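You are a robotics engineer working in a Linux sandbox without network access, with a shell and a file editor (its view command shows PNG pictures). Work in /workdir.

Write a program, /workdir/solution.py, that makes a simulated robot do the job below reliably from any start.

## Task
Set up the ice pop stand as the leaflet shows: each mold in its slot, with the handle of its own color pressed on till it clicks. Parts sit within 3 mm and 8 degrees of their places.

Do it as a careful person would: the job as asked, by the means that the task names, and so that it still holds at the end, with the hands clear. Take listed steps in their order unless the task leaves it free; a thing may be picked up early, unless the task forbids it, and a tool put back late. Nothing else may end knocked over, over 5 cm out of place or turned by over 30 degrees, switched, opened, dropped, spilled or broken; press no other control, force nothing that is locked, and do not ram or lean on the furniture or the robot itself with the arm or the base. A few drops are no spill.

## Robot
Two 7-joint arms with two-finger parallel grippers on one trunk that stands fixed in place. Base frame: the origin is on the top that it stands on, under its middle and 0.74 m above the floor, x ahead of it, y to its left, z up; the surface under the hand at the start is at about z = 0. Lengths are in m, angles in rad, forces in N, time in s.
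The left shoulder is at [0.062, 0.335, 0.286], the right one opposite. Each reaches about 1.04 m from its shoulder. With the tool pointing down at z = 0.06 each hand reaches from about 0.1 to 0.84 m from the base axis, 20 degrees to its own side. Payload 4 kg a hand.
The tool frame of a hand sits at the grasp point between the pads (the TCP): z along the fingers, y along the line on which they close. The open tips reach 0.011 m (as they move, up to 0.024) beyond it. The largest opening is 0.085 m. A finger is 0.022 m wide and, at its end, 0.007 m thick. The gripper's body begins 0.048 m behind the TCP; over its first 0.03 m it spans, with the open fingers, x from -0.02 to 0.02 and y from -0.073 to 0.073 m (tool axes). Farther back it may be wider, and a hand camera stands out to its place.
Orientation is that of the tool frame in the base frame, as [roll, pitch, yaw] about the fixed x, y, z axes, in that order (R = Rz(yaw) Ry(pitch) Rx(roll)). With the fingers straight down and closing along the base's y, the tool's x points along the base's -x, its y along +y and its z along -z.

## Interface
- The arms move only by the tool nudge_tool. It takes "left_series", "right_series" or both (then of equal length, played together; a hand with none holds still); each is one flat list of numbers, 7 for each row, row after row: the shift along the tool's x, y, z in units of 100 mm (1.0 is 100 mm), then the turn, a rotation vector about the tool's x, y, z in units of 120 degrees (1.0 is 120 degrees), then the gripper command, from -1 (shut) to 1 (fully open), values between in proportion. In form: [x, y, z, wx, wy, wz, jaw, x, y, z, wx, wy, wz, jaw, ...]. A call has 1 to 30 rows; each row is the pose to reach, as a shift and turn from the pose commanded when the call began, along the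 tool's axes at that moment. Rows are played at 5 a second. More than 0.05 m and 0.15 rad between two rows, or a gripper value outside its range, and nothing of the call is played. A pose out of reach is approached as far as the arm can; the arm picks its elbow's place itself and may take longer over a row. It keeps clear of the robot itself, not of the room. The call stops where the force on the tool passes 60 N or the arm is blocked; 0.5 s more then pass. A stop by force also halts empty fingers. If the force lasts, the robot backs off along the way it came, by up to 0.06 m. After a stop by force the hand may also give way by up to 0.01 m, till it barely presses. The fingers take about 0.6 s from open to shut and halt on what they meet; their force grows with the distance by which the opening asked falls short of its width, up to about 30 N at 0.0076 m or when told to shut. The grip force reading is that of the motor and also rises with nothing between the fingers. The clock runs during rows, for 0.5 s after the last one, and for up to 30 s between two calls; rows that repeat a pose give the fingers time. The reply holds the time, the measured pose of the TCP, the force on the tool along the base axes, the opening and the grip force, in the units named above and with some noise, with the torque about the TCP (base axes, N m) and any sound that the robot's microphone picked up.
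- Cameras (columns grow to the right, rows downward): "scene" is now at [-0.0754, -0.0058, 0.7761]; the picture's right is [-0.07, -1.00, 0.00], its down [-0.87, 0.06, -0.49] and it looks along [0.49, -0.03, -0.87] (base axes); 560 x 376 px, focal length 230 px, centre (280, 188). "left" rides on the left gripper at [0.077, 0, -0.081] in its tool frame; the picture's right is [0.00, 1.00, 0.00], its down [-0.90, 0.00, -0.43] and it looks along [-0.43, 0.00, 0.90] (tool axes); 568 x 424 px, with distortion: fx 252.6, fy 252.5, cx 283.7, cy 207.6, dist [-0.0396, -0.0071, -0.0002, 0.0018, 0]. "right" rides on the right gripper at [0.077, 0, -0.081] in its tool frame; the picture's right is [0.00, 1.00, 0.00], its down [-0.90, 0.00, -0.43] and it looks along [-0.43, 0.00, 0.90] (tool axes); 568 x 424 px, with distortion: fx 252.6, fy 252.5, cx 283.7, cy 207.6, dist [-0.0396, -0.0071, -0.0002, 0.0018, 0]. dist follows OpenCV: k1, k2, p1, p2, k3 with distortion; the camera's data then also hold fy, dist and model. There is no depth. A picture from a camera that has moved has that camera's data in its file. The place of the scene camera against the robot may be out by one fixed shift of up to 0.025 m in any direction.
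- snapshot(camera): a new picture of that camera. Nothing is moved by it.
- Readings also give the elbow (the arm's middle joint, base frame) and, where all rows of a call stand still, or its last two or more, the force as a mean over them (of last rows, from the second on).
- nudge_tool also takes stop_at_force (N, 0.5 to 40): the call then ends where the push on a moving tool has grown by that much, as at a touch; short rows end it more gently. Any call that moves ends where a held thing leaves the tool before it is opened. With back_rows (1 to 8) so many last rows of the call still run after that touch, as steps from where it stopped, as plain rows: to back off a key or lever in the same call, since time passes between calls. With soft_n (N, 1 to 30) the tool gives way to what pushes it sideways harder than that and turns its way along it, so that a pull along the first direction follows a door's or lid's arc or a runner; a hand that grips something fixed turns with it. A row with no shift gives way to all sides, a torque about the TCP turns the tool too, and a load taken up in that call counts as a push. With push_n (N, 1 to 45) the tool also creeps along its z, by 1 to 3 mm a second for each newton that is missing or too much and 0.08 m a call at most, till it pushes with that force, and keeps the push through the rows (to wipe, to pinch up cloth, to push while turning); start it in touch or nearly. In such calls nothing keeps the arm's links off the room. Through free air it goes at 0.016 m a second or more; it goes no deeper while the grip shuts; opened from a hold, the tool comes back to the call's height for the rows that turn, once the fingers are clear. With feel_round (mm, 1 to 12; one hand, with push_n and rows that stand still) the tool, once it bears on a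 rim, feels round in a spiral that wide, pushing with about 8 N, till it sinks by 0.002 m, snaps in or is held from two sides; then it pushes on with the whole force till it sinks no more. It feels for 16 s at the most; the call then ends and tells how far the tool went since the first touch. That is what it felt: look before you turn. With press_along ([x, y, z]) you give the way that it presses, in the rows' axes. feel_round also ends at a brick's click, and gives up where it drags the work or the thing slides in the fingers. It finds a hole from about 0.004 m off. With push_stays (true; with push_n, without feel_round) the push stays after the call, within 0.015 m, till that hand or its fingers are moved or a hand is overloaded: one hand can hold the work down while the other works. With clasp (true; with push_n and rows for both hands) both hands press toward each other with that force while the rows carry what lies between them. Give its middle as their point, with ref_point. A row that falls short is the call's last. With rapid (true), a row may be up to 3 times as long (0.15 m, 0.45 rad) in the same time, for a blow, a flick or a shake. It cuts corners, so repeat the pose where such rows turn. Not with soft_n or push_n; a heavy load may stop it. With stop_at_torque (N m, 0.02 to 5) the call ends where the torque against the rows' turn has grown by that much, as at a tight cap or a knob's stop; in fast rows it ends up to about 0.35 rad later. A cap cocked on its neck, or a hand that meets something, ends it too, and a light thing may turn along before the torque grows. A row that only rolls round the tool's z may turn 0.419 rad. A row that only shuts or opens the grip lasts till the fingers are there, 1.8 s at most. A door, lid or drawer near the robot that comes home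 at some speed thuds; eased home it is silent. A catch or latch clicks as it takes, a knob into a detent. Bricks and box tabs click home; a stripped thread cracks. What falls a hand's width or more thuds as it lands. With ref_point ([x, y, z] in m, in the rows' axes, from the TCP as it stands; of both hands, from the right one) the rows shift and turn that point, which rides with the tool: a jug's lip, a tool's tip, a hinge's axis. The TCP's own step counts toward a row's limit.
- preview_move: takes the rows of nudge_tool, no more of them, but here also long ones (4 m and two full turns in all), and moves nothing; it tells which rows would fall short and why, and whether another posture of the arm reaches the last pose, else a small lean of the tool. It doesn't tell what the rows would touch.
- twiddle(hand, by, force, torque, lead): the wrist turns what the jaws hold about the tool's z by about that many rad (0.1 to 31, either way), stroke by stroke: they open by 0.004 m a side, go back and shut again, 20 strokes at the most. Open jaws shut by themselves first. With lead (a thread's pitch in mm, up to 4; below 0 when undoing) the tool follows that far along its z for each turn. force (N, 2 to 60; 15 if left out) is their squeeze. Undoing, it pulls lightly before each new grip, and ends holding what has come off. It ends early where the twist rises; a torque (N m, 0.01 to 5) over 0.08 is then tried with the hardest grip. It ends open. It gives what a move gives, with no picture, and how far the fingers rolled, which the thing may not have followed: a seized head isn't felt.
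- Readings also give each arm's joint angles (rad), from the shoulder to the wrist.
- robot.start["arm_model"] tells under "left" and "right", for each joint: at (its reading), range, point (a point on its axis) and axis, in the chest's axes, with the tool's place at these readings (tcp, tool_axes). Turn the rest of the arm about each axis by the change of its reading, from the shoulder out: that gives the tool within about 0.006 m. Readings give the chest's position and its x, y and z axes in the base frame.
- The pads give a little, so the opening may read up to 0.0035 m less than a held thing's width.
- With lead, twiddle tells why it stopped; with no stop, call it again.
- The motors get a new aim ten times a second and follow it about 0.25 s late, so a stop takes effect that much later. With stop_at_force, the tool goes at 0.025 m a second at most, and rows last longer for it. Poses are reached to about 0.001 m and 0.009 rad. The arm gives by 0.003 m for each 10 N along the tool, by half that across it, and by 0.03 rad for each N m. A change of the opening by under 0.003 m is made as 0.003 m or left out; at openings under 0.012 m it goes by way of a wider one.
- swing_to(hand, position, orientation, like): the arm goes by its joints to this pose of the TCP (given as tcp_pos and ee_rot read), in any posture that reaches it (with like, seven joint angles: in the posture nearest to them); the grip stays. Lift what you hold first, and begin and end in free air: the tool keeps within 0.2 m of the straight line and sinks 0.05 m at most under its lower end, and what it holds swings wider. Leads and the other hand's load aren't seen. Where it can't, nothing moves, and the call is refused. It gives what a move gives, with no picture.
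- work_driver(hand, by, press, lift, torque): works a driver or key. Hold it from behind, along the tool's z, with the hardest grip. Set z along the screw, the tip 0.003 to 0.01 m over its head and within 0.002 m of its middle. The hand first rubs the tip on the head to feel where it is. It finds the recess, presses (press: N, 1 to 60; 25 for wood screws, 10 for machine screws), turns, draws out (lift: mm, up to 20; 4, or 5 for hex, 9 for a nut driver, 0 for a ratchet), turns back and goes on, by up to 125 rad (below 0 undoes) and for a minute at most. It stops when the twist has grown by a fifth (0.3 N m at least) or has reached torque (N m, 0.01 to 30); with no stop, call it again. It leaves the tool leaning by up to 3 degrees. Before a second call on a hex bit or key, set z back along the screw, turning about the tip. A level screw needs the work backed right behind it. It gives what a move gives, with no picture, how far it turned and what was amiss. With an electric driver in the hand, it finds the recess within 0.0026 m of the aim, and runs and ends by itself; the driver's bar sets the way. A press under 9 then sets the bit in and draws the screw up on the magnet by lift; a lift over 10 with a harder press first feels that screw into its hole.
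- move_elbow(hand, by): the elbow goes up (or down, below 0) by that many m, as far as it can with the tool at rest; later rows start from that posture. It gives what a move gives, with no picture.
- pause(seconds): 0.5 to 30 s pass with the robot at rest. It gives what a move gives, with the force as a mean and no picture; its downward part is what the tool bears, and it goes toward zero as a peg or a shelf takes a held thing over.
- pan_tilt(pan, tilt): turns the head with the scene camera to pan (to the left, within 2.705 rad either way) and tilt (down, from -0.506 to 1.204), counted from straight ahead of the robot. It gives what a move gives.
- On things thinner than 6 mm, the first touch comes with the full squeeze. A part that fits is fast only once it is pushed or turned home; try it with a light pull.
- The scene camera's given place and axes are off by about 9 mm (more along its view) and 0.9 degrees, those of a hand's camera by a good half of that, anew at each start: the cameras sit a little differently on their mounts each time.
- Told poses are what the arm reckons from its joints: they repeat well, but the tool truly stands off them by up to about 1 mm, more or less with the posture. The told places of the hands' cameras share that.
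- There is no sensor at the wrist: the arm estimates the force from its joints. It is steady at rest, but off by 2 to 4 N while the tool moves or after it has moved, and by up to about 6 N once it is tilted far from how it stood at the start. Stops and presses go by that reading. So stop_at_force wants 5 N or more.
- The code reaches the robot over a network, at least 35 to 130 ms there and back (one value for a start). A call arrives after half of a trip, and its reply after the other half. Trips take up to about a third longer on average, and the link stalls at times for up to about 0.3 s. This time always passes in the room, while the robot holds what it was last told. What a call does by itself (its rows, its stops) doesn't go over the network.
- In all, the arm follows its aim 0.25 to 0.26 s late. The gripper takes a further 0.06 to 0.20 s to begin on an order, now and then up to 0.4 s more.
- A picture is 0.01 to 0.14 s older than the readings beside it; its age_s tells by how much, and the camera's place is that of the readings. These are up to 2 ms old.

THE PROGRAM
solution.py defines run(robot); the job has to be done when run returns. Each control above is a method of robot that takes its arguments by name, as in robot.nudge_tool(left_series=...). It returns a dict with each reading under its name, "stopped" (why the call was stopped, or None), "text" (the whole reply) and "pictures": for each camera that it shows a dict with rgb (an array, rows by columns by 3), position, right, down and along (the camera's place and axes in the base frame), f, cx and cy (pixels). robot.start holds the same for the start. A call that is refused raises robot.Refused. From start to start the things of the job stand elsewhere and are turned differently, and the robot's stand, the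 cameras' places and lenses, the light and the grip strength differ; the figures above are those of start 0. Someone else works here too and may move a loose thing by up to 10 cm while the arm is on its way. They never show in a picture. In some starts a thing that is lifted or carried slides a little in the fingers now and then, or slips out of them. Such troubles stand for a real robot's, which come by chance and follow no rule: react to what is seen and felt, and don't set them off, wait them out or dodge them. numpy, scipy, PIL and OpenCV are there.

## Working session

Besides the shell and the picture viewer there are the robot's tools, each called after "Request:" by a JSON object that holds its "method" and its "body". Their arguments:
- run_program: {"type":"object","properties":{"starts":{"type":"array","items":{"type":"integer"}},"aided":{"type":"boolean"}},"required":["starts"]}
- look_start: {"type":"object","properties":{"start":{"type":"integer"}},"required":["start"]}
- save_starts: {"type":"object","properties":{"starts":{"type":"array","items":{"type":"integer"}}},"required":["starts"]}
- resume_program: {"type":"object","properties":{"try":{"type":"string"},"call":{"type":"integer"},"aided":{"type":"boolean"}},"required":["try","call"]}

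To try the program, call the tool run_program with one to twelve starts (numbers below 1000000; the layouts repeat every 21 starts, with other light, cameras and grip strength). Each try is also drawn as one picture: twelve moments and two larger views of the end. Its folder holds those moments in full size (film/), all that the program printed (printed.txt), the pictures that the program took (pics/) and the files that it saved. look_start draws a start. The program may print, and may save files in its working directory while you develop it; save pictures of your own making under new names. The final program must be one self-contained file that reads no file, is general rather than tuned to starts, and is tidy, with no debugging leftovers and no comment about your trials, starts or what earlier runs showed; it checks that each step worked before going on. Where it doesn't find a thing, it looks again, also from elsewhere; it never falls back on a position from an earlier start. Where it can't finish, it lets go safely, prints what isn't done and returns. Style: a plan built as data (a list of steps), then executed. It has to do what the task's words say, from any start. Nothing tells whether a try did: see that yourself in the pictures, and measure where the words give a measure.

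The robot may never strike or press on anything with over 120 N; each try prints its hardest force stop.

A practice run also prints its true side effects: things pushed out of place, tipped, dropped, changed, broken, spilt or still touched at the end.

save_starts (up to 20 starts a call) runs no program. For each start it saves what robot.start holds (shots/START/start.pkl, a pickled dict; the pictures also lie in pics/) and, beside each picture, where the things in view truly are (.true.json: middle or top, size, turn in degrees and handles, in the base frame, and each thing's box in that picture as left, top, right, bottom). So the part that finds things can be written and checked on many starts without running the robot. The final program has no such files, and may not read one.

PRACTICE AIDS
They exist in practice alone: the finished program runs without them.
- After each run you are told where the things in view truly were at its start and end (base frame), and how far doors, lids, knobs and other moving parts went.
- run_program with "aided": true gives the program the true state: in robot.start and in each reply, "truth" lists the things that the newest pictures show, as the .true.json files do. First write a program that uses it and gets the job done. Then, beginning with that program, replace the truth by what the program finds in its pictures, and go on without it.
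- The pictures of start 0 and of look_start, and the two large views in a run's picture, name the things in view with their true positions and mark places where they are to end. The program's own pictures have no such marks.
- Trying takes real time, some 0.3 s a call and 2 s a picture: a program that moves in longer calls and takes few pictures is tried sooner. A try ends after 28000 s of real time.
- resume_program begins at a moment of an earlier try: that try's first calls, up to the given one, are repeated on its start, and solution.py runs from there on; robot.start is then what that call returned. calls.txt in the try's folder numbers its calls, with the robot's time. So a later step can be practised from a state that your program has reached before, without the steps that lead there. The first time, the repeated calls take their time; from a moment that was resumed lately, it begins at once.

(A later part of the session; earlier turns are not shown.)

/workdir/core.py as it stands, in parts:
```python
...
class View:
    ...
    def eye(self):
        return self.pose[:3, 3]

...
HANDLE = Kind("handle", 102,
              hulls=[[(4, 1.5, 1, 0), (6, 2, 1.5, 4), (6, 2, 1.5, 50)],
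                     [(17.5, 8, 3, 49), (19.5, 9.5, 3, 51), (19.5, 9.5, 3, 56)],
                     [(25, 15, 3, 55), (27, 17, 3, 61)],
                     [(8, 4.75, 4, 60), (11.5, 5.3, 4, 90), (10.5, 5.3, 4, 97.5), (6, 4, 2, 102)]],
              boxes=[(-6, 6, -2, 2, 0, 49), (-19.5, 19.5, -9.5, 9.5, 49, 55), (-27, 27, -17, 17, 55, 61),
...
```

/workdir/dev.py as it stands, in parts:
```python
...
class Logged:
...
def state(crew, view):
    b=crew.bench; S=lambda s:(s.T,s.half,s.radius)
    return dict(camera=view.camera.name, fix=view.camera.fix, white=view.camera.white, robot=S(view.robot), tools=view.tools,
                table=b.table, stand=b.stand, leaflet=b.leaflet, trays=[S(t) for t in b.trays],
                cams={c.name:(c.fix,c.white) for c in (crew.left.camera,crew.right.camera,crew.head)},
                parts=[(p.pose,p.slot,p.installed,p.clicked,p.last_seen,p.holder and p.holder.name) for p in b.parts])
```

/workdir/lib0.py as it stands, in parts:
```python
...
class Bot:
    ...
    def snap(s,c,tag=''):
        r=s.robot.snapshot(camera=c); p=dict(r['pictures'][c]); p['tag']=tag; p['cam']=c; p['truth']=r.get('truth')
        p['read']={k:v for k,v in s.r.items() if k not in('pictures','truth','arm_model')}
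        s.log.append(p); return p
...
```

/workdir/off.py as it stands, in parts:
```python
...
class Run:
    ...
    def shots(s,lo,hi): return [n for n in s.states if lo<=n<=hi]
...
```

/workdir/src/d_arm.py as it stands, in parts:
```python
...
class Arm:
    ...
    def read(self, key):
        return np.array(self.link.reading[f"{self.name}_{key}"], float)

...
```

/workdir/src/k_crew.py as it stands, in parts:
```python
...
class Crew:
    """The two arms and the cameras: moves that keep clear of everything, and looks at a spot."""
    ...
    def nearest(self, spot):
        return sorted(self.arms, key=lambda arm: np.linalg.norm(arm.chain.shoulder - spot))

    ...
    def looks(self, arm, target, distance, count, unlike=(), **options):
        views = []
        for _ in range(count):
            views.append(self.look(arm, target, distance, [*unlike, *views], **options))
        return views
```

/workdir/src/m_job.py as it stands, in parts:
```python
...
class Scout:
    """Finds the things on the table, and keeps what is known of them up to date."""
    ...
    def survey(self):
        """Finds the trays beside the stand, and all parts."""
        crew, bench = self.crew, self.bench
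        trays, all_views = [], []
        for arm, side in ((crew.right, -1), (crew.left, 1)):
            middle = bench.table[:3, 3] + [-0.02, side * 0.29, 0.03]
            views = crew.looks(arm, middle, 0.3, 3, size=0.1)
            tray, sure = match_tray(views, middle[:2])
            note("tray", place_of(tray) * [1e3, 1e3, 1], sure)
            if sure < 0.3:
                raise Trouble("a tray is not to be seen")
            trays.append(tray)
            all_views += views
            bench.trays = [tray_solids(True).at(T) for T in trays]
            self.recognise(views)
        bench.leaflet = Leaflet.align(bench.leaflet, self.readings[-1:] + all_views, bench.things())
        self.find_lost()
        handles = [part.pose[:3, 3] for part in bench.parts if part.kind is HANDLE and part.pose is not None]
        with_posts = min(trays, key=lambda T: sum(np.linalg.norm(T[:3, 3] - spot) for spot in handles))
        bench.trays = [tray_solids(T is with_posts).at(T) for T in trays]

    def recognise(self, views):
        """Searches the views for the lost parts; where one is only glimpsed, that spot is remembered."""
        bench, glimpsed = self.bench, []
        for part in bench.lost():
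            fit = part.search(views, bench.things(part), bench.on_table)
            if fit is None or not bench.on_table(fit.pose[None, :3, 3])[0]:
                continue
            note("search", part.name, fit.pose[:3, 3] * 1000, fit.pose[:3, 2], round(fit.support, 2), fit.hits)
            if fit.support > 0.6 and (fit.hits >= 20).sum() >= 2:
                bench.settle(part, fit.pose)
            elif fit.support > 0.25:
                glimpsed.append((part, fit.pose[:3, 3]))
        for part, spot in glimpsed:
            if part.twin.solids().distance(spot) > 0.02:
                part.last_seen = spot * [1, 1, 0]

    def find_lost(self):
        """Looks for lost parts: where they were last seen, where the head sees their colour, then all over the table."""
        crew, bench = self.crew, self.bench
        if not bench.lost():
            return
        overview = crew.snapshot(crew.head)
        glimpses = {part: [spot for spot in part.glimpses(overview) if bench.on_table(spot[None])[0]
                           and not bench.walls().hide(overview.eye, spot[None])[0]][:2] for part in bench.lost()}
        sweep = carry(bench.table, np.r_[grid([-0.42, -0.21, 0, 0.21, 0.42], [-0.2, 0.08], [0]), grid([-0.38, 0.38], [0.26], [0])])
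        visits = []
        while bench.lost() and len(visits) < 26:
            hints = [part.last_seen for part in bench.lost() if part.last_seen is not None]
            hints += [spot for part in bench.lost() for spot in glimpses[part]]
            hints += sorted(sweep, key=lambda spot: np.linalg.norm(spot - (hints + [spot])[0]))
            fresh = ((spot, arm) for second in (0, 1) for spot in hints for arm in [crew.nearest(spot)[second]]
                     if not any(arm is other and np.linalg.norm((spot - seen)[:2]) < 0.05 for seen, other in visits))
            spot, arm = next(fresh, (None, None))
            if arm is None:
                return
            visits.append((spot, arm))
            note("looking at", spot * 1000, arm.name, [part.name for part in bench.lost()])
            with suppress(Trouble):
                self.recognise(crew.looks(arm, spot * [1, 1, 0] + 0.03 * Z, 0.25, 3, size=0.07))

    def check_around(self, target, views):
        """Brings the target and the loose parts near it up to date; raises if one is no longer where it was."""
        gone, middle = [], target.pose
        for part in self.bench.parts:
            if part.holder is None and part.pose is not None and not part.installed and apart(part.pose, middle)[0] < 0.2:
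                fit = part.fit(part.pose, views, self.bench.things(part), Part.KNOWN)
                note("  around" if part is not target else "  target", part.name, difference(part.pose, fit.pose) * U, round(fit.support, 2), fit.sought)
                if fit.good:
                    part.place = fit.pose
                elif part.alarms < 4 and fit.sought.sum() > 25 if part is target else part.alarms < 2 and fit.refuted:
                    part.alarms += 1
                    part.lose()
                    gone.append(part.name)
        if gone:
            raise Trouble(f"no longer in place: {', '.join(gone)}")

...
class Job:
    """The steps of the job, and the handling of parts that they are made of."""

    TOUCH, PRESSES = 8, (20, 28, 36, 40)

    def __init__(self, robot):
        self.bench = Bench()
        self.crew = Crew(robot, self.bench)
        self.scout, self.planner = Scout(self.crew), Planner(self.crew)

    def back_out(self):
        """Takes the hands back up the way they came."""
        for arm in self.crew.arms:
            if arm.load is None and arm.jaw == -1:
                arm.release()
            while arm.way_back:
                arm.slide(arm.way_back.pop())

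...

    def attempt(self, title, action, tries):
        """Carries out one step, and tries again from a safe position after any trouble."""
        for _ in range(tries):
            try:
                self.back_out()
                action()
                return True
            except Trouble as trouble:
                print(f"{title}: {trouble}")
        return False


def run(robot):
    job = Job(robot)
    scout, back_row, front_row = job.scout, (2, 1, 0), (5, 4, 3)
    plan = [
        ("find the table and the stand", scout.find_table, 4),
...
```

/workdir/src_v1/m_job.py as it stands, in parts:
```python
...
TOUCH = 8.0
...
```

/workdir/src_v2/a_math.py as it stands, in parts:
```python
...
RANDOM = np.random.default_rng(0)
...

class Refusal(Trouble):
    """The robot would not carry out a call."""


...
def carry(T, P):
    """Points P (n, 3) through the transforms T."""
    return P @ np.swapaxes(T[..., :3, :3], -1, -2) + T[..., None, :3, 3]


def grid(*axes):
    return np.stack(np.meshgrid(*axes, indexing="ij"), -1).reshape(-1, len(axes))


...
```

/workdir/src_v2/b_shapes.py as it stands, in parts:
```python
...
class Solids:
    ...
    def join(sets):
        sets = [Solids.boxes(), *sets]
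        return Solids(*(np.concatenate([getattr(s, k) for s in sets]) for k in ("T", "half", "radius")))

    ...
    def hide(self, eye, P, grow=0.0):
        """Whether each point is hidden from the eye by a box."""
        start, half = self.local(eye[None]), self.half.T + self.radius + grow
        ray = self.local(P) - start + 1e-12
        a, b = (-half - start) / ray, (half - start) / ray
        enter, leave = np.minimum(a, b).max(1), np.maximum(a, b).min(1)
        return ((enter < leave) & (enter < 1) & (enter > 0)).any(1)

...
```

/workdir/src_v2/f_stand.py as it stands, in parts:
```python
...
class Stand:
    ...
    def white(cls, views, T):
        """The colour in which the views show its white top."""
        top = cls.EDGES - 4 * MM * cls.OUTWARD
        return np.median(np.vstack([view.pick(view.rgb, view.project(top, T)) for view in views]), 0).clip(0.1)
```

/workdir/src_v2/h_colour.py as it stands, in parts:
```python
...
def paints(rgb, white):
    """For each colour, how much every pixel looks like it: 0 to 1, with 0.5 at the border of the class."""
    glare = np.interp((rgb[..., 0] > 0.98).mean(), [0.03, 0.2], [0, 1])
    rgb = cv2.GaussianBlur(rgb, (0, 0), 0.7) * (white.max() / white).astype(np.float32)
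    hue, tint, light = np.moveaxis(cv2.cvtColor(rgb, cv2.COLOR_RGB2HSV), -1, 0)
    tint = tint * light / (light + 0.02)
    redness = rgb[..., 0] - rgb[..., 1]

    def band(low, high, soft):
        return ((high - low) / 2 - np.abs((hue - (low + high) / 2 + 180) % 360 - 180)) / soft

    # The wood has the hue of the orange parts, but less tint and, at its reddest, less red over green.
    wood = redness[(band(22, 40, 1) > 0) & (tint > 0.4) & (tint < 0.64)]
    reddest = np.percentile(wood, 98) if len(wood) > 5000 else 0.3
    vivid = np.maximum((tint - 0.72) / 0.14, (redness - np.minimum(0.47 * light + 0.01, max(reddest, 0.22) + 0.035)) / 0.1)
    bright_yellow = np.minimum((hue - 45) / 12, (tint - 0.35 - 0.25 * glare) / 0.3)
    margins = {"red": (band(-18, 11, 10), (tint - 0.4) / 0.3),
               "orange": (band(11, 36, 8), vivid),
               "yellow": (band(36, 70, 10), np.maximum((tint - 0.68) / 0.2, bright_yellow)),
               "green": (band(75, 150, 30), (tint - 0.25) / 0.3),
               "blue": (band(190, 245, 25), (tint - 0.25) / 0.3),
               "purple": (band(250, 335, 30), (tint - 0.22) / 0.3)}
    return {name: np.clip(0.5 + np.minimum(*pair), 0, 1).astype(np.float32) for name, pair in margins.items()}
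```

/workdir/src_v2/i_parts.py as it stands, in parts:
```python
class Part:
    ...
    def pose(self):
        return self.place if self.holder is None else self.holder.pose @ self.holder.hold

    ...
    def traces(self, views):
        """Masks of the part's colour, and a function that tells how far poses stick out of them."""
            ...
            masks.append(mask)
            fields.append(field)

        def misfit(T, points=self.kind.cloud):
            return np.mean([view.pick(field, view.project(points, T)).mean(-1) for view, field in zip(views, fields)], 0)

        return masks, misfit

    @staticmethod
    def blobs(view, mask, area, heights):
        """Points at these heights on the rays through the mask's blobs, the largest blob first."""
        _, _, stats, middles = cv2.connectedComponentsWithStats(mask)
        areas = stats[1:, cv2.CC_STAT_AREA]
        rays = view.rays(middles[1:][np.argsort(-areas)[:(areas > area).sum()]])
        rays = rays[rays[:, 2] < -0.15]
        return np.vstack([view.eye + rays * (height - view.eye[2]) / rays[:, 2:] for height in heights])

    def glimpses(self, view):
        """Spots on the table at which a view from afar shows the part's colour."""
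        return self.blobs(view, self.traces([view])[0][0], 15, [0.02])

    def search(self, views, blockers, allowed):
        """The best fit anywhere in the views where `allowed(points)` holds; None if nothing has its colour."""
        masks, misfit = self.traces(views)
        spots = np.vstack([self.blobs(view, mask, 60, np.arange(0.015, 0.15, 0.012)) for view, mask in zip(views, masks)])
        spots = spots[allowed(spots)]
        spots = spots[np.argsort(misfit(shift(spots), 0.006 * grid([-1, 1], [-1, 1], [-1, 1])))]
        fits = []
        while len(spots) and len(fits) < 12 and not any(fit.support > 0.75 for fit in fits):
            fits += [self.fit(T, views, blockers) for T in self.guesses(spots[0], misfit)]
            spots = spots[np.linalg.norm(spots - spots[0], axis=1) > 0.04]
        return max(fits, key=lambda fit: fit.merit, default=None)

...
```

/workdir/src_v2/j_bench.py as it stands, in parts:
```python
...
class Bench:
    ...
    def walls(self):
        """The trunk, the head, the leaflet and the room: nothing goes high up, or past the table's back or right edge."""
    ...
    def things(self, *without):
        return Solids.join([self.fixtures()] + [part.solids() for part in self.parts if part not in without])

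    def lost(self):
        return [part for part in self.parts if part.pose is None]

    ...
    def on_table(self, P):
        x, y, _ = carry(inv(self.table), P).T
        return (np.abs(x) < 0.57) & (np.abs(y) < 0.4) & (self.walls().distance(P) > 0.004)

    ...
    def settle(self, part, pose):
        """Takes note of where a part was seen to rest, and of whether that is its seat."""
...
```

```bash
cd /workdir && cat > ed.py <<'E'
def sub(f,a,b):
    f='/workdir/src/'+f; s=open(f).read(); assert s.count(a)==1,(f,a,s.count(a)); open(f,'w').write(s.replace(a,b))
def between(f,a,b,new):
    f='/workdir/src/'+f; s=open(f).read(); assert s.count(a)==1,(f,a,s.count(a)); i=s.index(a); j=s.index(b,i) if b else len(s); open(f,'w').write(s[:i]+new+s[j:])
E
python3 - <<'E'
from ed import *
sub('a_math.py','''class Refusal(Trouble):''','''class Impasse(Exception):
    """The job cannot be finished."""


class Refusal(Trouble):''')
sub('h_colour.py','''    rgb = cv2.GaussianBlur(rgb, (0, 0), 0.7) * (white.max() / white).astype(np.float32)
''','''    rgb = cv2.GaussianBlur(rgb, (0, 0), 0.7)
    clipped = np.clip((rgb.max(2) - 0.92) / 0.06, 0, 1)
    rgb = rgb * (white.max() / white).astype(np.float32)
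''')
between('h_colour.py','    margins = {','    return {name','''    margins = {"red": (band(-18, 11, 10), (tint - 0.4 + 0.1 * clipped) / 0.3),
               "orange": (band(11, 36, 8), vivid),
               "yellow": (band(36, 70, 10), np.maximum((tint - 0.68) / 0.2, bright_yellow)),
               "green": (band(75, 150, 30), (tint - 0.25 + 0.08 * clipped) / 0.3),
               "blue": (band(190 - 25 * clipped, 245, 25), (tint - 0.25 + 0.12 * clipped) / 0.3),
               "purple": (band(250, 335, 30), (tint - 0.22 + 0.08 * clipped) / 0.3)}
''')
between('i_parts.py','    @staticmethod\n    def blobs','    def search','''    @staticmethod
    def blobs(view, mask, area):
        """The downward rays through the mask's blobs of at least that area (pixels), and the blobs' areas."""
        _, _, stats, middles = cv2.connectedComponentsWithStats(mask)
        rays, areas = view.rays(middles[1:]), stats[1:, cv2.CC_STAT_AREA]
        keep = (areas > area) & (rays[:, 2] < -0.15)
        return rays[keep], areas[keep]

    def glimpses(self, view):
        """Spots on the table at which the view shows the part's colour, each with how much of it (m^2)."""
        rays, areas = self.blobs(view, self.traces([view])[0][0], 15)
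        ranges = (0.025 - view.eye[2]) / rays[:, 2]
        return zip(view.eye + rays * ranges[:, None], areas * (ranges / view.K[0, 0]) ** 2)

''')
sub('i_parts.py','''        spots = np.vstack([self.blobs(view, mask, 60, np.arange(0.015, 0.15, 0.012)) for view, mask in zip(views, masks)])
''','''        rays = [self.blobs(view, mask, 60)[0] for view, mask in zip(views, masks)]
        spots = np.vstack([view.eye + r * (height - view.eye[2]) / r[:, 2:] for view, r in zip(views, rays)
                           for height in np.arange(0.015, 0.15, 0.012)])
''')
between('m_job.py','    def recognise','    def check_around','''    def recognise(self, views):
        """Searches the views for the lost parts, the handles first."""
        bench = self.bench
        for part in bench.lost()[::-1]:
            fit = part.search(views, bench.things(part), bench.on_table)
            if fit is not None and bench.on_table(fit.pose[None, :3, 3])[0]:
                note("search", part.name, fit.pose[:3, 3] * 1000, fit.pose[:3, 2], round(fit.support, 2), fit.hits)
                if fit.support > 0.6 and (fit.hits >= 20).sum() >= 2:
                    bench.settle(part, fit.pose)

    def find_lost(self):
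        """Looks for lost parts: where their colour shows, where they were last seen, and all over the table."""
        crew, bench = self.crew, self.bench
        sweep = carry(bench.table, np.r_[grid([-0.42, -0.21, 0, 0.21, 0.42], [-0.2, 0.08], [0]), grid([-0.38, 0.38], [0.26], [0])])
        leads = [(0.2, part, part.last_seen) for part in bench.lost() if part.last_seen is not None]
        leads += [(2 + np.linalg.norm(spot - (spot if part.last_seen is None else part.last_seen)), part, spot)
                  for part in bench.lost() for spot in sweep]
        views, visits = self.survey_views, []

        def cost(option):
            (price, part, spot), arm = option
            again = sum(2.5 if arm is other else 0.6 for seen, other in visits if np.linalg.norm((spot - seen)[:2]) < 0.06)
            return price + again + 0.7 * crew.nearest(spot).index(arm) + (arm.camera.white.min() > 0.99)

        while bench.lost():
            if len(visits) > 36:
                raise Impasse(f"nowhere to be seen: {', '.join(part.name for part in bench.lost())}")
            for view in views + [crew.snapshot(crew.head)]:
                leads += [(1.5 * abs(np.log10(area / 0.002)), part, spot) for part in bench.lost() for spot, area in part.glimpses(view)
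                          if bench.on_table(spot[None])[0] and not bench.walls().hide(view.eye, spot[None])[0]]
            (price, _, spot), arm = min(((lead, arm) for lead in leads if lead[1].pose is None for arm in crew.arms), key=cost)
            visits.append((spot, arm))
            note("looking at", spot * 1000, arm.name, round(price, 2), [part.name for part in bench.lost()])
            views = []
            with suppress(Trouble):
                views = crew.looks(arm, np.r_[spot[:2] + RANDOM.normal(size=2) * 0.008, 0.03], 0.25, 3, size=0.07)
                self.recognise(views)

''')
sub('m_job.py','def find_lost(self):','def find_lost(self, views=()):')
sub('m_job.py','views, visits = self.survey_views, []','visits = []')
sub('m_job.py','for view in views + [crew.snapshot(crew.head)]:','for view in [*views, crew.snapshot(crew.head)]:')
sub('m_job.py','''        self.find_lost()
        handles = [part.pose[:3, 3] for part in bench.parts if part.kind is HANDLE and part.pose is not None]''','''        self.find_lost(all_views)
        handles = [part.pose[:3, 3] for part in bench.parts if part.kind is HANDLE]''')
between('m_job.py','    def attempt','def run','''    def attempt(self, title, action, tries):
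        """Carries out one step, and tries again from a safe position after any trouble."""
        limit = self.crew.link.calls + self.CALLS_PER_STEP
        for _ in range(tries):
            try:
                self.back_out()
                action()
                return True
            except (Trouble, Impasse) as trouble:
                print(f"{title}: {trouble}")
                if isinstance(trouble, Impasse) or self.crew.link.calls > limit:
                    break
        return False


''')
sub('m_job.py','    TOUCH, PRESSES = 8, (20, 28, 36, 40)\n','    TOUCH, PRESSES = 8, (20, 28, 36, 40)\n    CALLS_PER_STEP = 900\n')
E
cat > devtail.py <<'E'


import sys, time, traceback, pickle; sys.path.insert(0, '/workdir')
import dev
np.set_printoptions(precision=1, suppress=True, linewidth=200)
_run = run
U = np.array([1e3, 1e3, 1e3, 57.3, 57.3, 57.3])
def run(robot):
    global note, print
    robot = dev.Logged(robot); log = open('notes.txt', 'w'); say = __builtins__['print'] if isinstance(__builtins__, dict) else __builtins__.print
    states = open('states.pkl', 'wb'); snap = Crew.snapshot
    def snapshot(self, camera):
        view = snap(self, camera); pickle.dump((robot.n, dev.state(self, view)), states); states.flush(); return view
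    Crew.snapshot = snapshot
    def note(*a):
        say(f'[{robot.n} {time.process_time():.0f}]', *a, file=log, flush=True)
    def print(*a):
        note('!!', *a); say(*a)
    try: _run(robot)
    except dev.CutOff: print('CUT OFF')
    except Exception: note(traceback.format_exc()); raise
E
./mkdev.sh; python3 - <<'E'
from off import *
import time
r=Run('011_start14')
for lo,hi in ((148,155),(182,189),(210,215),(222,228)):
    ns=r.shots(lo,hi); V=[r.view(n) for n in ns]; b=r.bench(ns[-1]); p=part(b,'blue mold')
    f=p.search(V,b.things(p),b.on_table); print(ns,f.pose[:3,3]*1000,f.pose[:3,2],f.support,f.hits,[[(s.round(2),round(a*1e6)) for s,a in p.glimpses(v)] for v in V[:1]])
for n in (147,200):
    v=r.view(n); b=r.bench(n)
    for nm in ('blue mold','green mold'): print(n,nm,[(s.round(2),round(a*1e6)) for s,a in part(b,nm).glimpses(v)])
# handles first at the survey
for name in ('011_start14',):
  for lo,hi in ((30,35),(36,41)):
    ns=r.shots(lo,hi); V=[r.view(n) for n in ns]; b=r.bench(ns[-1]); b.trays=r.bench(44).trays
    core.note=lambda *a: print(*a)
    class C: bench=b
    Scout(C).recognise(V)
E
```

```text
[151, 153, 155] [176.6  115.38  15.77] [-0.97  0.11  0.2 ] 0.4336569579288026 [55 32 47] [[(array([0.18, 0.12, 0.03]), 2729), (array([ 0.26, -0.03,  0.03]), 163)]]
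[183, 186, 189] [198.28 138.43  30.01] [-0.91 -0.18 -0.36] 0.2782608695652174 [15  0 49] [[(array([0.17, 0.15, 0.03]), 856)]]
[211, 213, 215] [174.84 115.45  12.24] [ 0.97 -0.21  0.09] 0.939799331103679 [99 90 92] [[(array([0.17, 0.11, 0.03]), 3528), (array([ 0.26, -0.04,  0.02]), 44)]]
[223, 226, 228] [173.52 115.18  13.15] [ 0.97 -0.22  0.07] 0.9324324324324325 [ 96   0 111] [[(array([0.17, 0.11, 0.03]), 6738)]]
147 blue mold [(array([ 0.51, -0.27,  0.03]), 545), (array([ 0.54, -0.11,  0.03]), 695), (array([ 0.36, -0.27,  0.03]), 502), (array([ 0.09, -0.91,  0.03]), 321), (array([ 0.07, -0.69,  0.03]), 304), (array([0.18, 0.11, 0.03]), 4217), (array([-0.11,  0.01,  0.03]), 14436), (array([-0.14, -0.21,  0.03]), 2659), (array([-0.14, -0.13,  0.03]), 3899), (array([-0.14, -0.09,  0.03]), 3039)]
147 green mold [(array([ 0.75, -0.19,  0.03]), 286), (array([ 0.55, -0.08,  0.03]), 803), (array([ 0.51, -0.22,  0.03]), 611), (array([ 0.41, -0.46,  0.03]), 206), (array([ 0.37, -0.41,  0.03]), 465), (array([0.32, 0.1 , 0.03]), 3370)]
200 blue mold [(array([ 0.36, -0.27,  0.03]), 566), (array([ 0.09, -0.91,  0.03]), 357), (array([0.18, 0.11, 0.03]), 3284), (array([-0.1 ,  0.  ,  0.03]), 14677), (array([-0.14, -0.21,  0.03]), 2736), (array([-0.14, -0.13,  0.03]), 3914), (array([-0.14, -0.09,  0.03]), 3025)]
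200 green mold [(array([0.34, 0.09, 0.03]), 1548)]
search purple handle [ 224.87 -395.08   17.36] [ 0.97 -0.23  0.01] 0.84 [104  57  71]
search blue handle [ 349.54 -293.46   23.36] [-0.88 -0.37 -0.3 ] 0.9 [105  97  82]
search green handle [ 391.43 -445.72   23.51] [-0.69  0.66 -0.29] 0.88 [ 75 103 108]
search yellow handle [ 257.59 -561.04   19.83] [-0.4  -0.87 -0.31] 0.88 [ 63  45 103]
search orange handle [ 261.25 -463.36   28.27] [0.05 1.   0.04] 0.89 [ 85  67 106]
search red handle [ 350.07 -377.92   23.26] [-0.95 -0.05 -0.3 ] 0.92 [90 86 86]
search purple mold [ 523.39 -110.44   45.23] [ 0.38  0.82 -0.43] 0.42 [ 0  0 27]
search blue mold [529.61 -52.74  41.46] [-0.25 -0.68  0.69] 0.42 [ 0  0 20]
search green mold [ 517.67 -222.58   27.09] [ 0.57  0.38 -0.73] 0.32 [27  0 13]
search purple mold [327.38  86.65  45.16] [-0.    0.01  1.  ] 0.94 [64 69 80]
search blue mold [122.34 259.94  41.05] [ 0.01 -0.01  1.  ] 0.92 [96 63 98]
search green mold [265.61 124.48  40.98] [0.03 0.02 1.  ] 0.72 [48 37 65]
search yellow mold [330.91 194.67  43.63] [0.02 0.01 1.  ] 0.66 [32 52 52]
search orange mold [191.37 163.3   39.44] [ 0.06 -0.02  1.  ] 0.64 [48 61 36]
search red mold [383.63 273.77  44.05] [0.02 0.01 1.  ] 0.91 [58 58 46]
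```

```bash
cd /workdir && cat t10.py | head -40; cat t9.py | head -50
```

```text
from core import *
BACK,FRONT=(2,1,0),(5,4,3)
import pickle,json,glob,sys
from dev import load
np.set_printoptions(precision=3,suppress=True,linewidth=170)
def setup(k):
    s=pickle.load(open(f'shots/{k}/start.pkl','rb')); things=[]
    for f in glob.glob(f'shots/{k}/pics/*.true.json')+glob.glob(f'shots/{k+21}/pics/*.true.json'): things+=json.load(open(f))['things']
    class R: start=s
    job=Job(R); b=job.bench; seen=[]
    TR=pickle.load(open('truths.pkl','rb')); tr=[v for r,v in TR.items() if int(r.split('start')[1])==k]
    for t in things:
        if any(np.allclose(t['centre'],c,atol=.005) for c in seen): continue
        seen.append(t['centre']); P=placed((*t['centre'][:2],t['yaw']+90))
        if t['name']=='ice pop stand': b.stand=P; b.table=P@shift((0,0.02,0))
        if t['name']=='leaflet': b.leaflet=P
        if t['name']=='parts tray': b.trays.append(tray_solids(t['size'][2]>.02).at(P))
    for p in b.parts:
        p.slot=COLOURS.index(p.colour)
        for nme,c,T in tr[0]:
            if nme==p.kind.name and c==p.colour: p.place=T
    return job
if __name__=='__main__':
  for k,name in((2,'orange handle'),(13,'orange handle'),(1,'green mold')):
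    job=setup(k); b=job.bench; p=[p for p in b.parts if p.name==name][0]
    if k==1: p.place=shift((.4023,-.0522,.0107))@spin(Z,-6)@spin(Y,90)@spin(Z,90)
    print(k,p.pose[:3,3],p.pose[:3,2],p.pose[:3,0],[(o.name,(o.pose[:3,3]-p.pose[:3,3]).round(3)) for o in b.parts if o.pose is not None and o is not p and apart(o.pose,p.pose)[0]<.1])
    keep=np.flatnonzero((p.pose@p.kind.grasps)[:,2,2]<-0.64); poses=p.pose@p.kind.grasps[keep]; w=p.kind.widths[keep]
    g=hand_room(poses,w,b.ground(),[0]); s=hand_room(poses,w,p.solids(),[0,.02]); f=hand_room(poses,w,b.fixtures()); t=hand_room(poses,w,b.things(p))
    for width in np.unique(w):
        m=(w==width); ok=m&(g>.0018)&(s>.0025)
        print('  w',width,m.sum(),'ground',(m&(g>.0018)).sum(),'self',ok.sum(),'best fixture room',f[ok].max(initial=-1),'all',t[ok].max(initial=-1))
# offline planner check on all layouts from the true poses
from t10 import *
import time
for k in [int(a) for a in sys.argv[1:]]:
    job=setup(k); b=job.bench; out=[]; t0=time.process_time()
    for kind,row in((MOLD,BACK),(MOLD,FRONT),(HANDLE,BACK),(HANDLE,FRONT)):
        for slot in row:
            p=next(p for p in b.parts if p.kind is kind and p.slot==slot)
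            if p.pose is not None:
                for a in job.crew.arms: job.crew.link.reading[a.name+'_finger_gap']=0.025
                o=job.planner.pick(p)
                if not o: out.append(p.colour[0]+':NONE')
                else:
                    c,arm,g=o[:3]; txt=f"{p.colour[0]}:{arm.name[0]}{c:.0f}w{kind.widths[g]*1000:.0f}t{np.degrees(np.arccos(min(1,-(p.pose@kind.grasps[g])[2,2]))):.0f}"
                    arm.take(p,kind.holds[g]); job.crew.link.reading[arm.name+'_finger_gap']=kind.widths[g]
                    if not kind.final[g]:
                        m=job.planner.meeting(arm); txt+='NOMEET' if m is None else f'H{kind.costs[m[0]]:.1f}'
                    if job.planner.resting_place(arm) is None: txt+='NOREST'
                    arm.load=None; p.holder=None; out.append(txt)
            p.place=b.seat(p); p.installed=True
    print(k,*out,round(time.process_time()-t0),flush=True)
```

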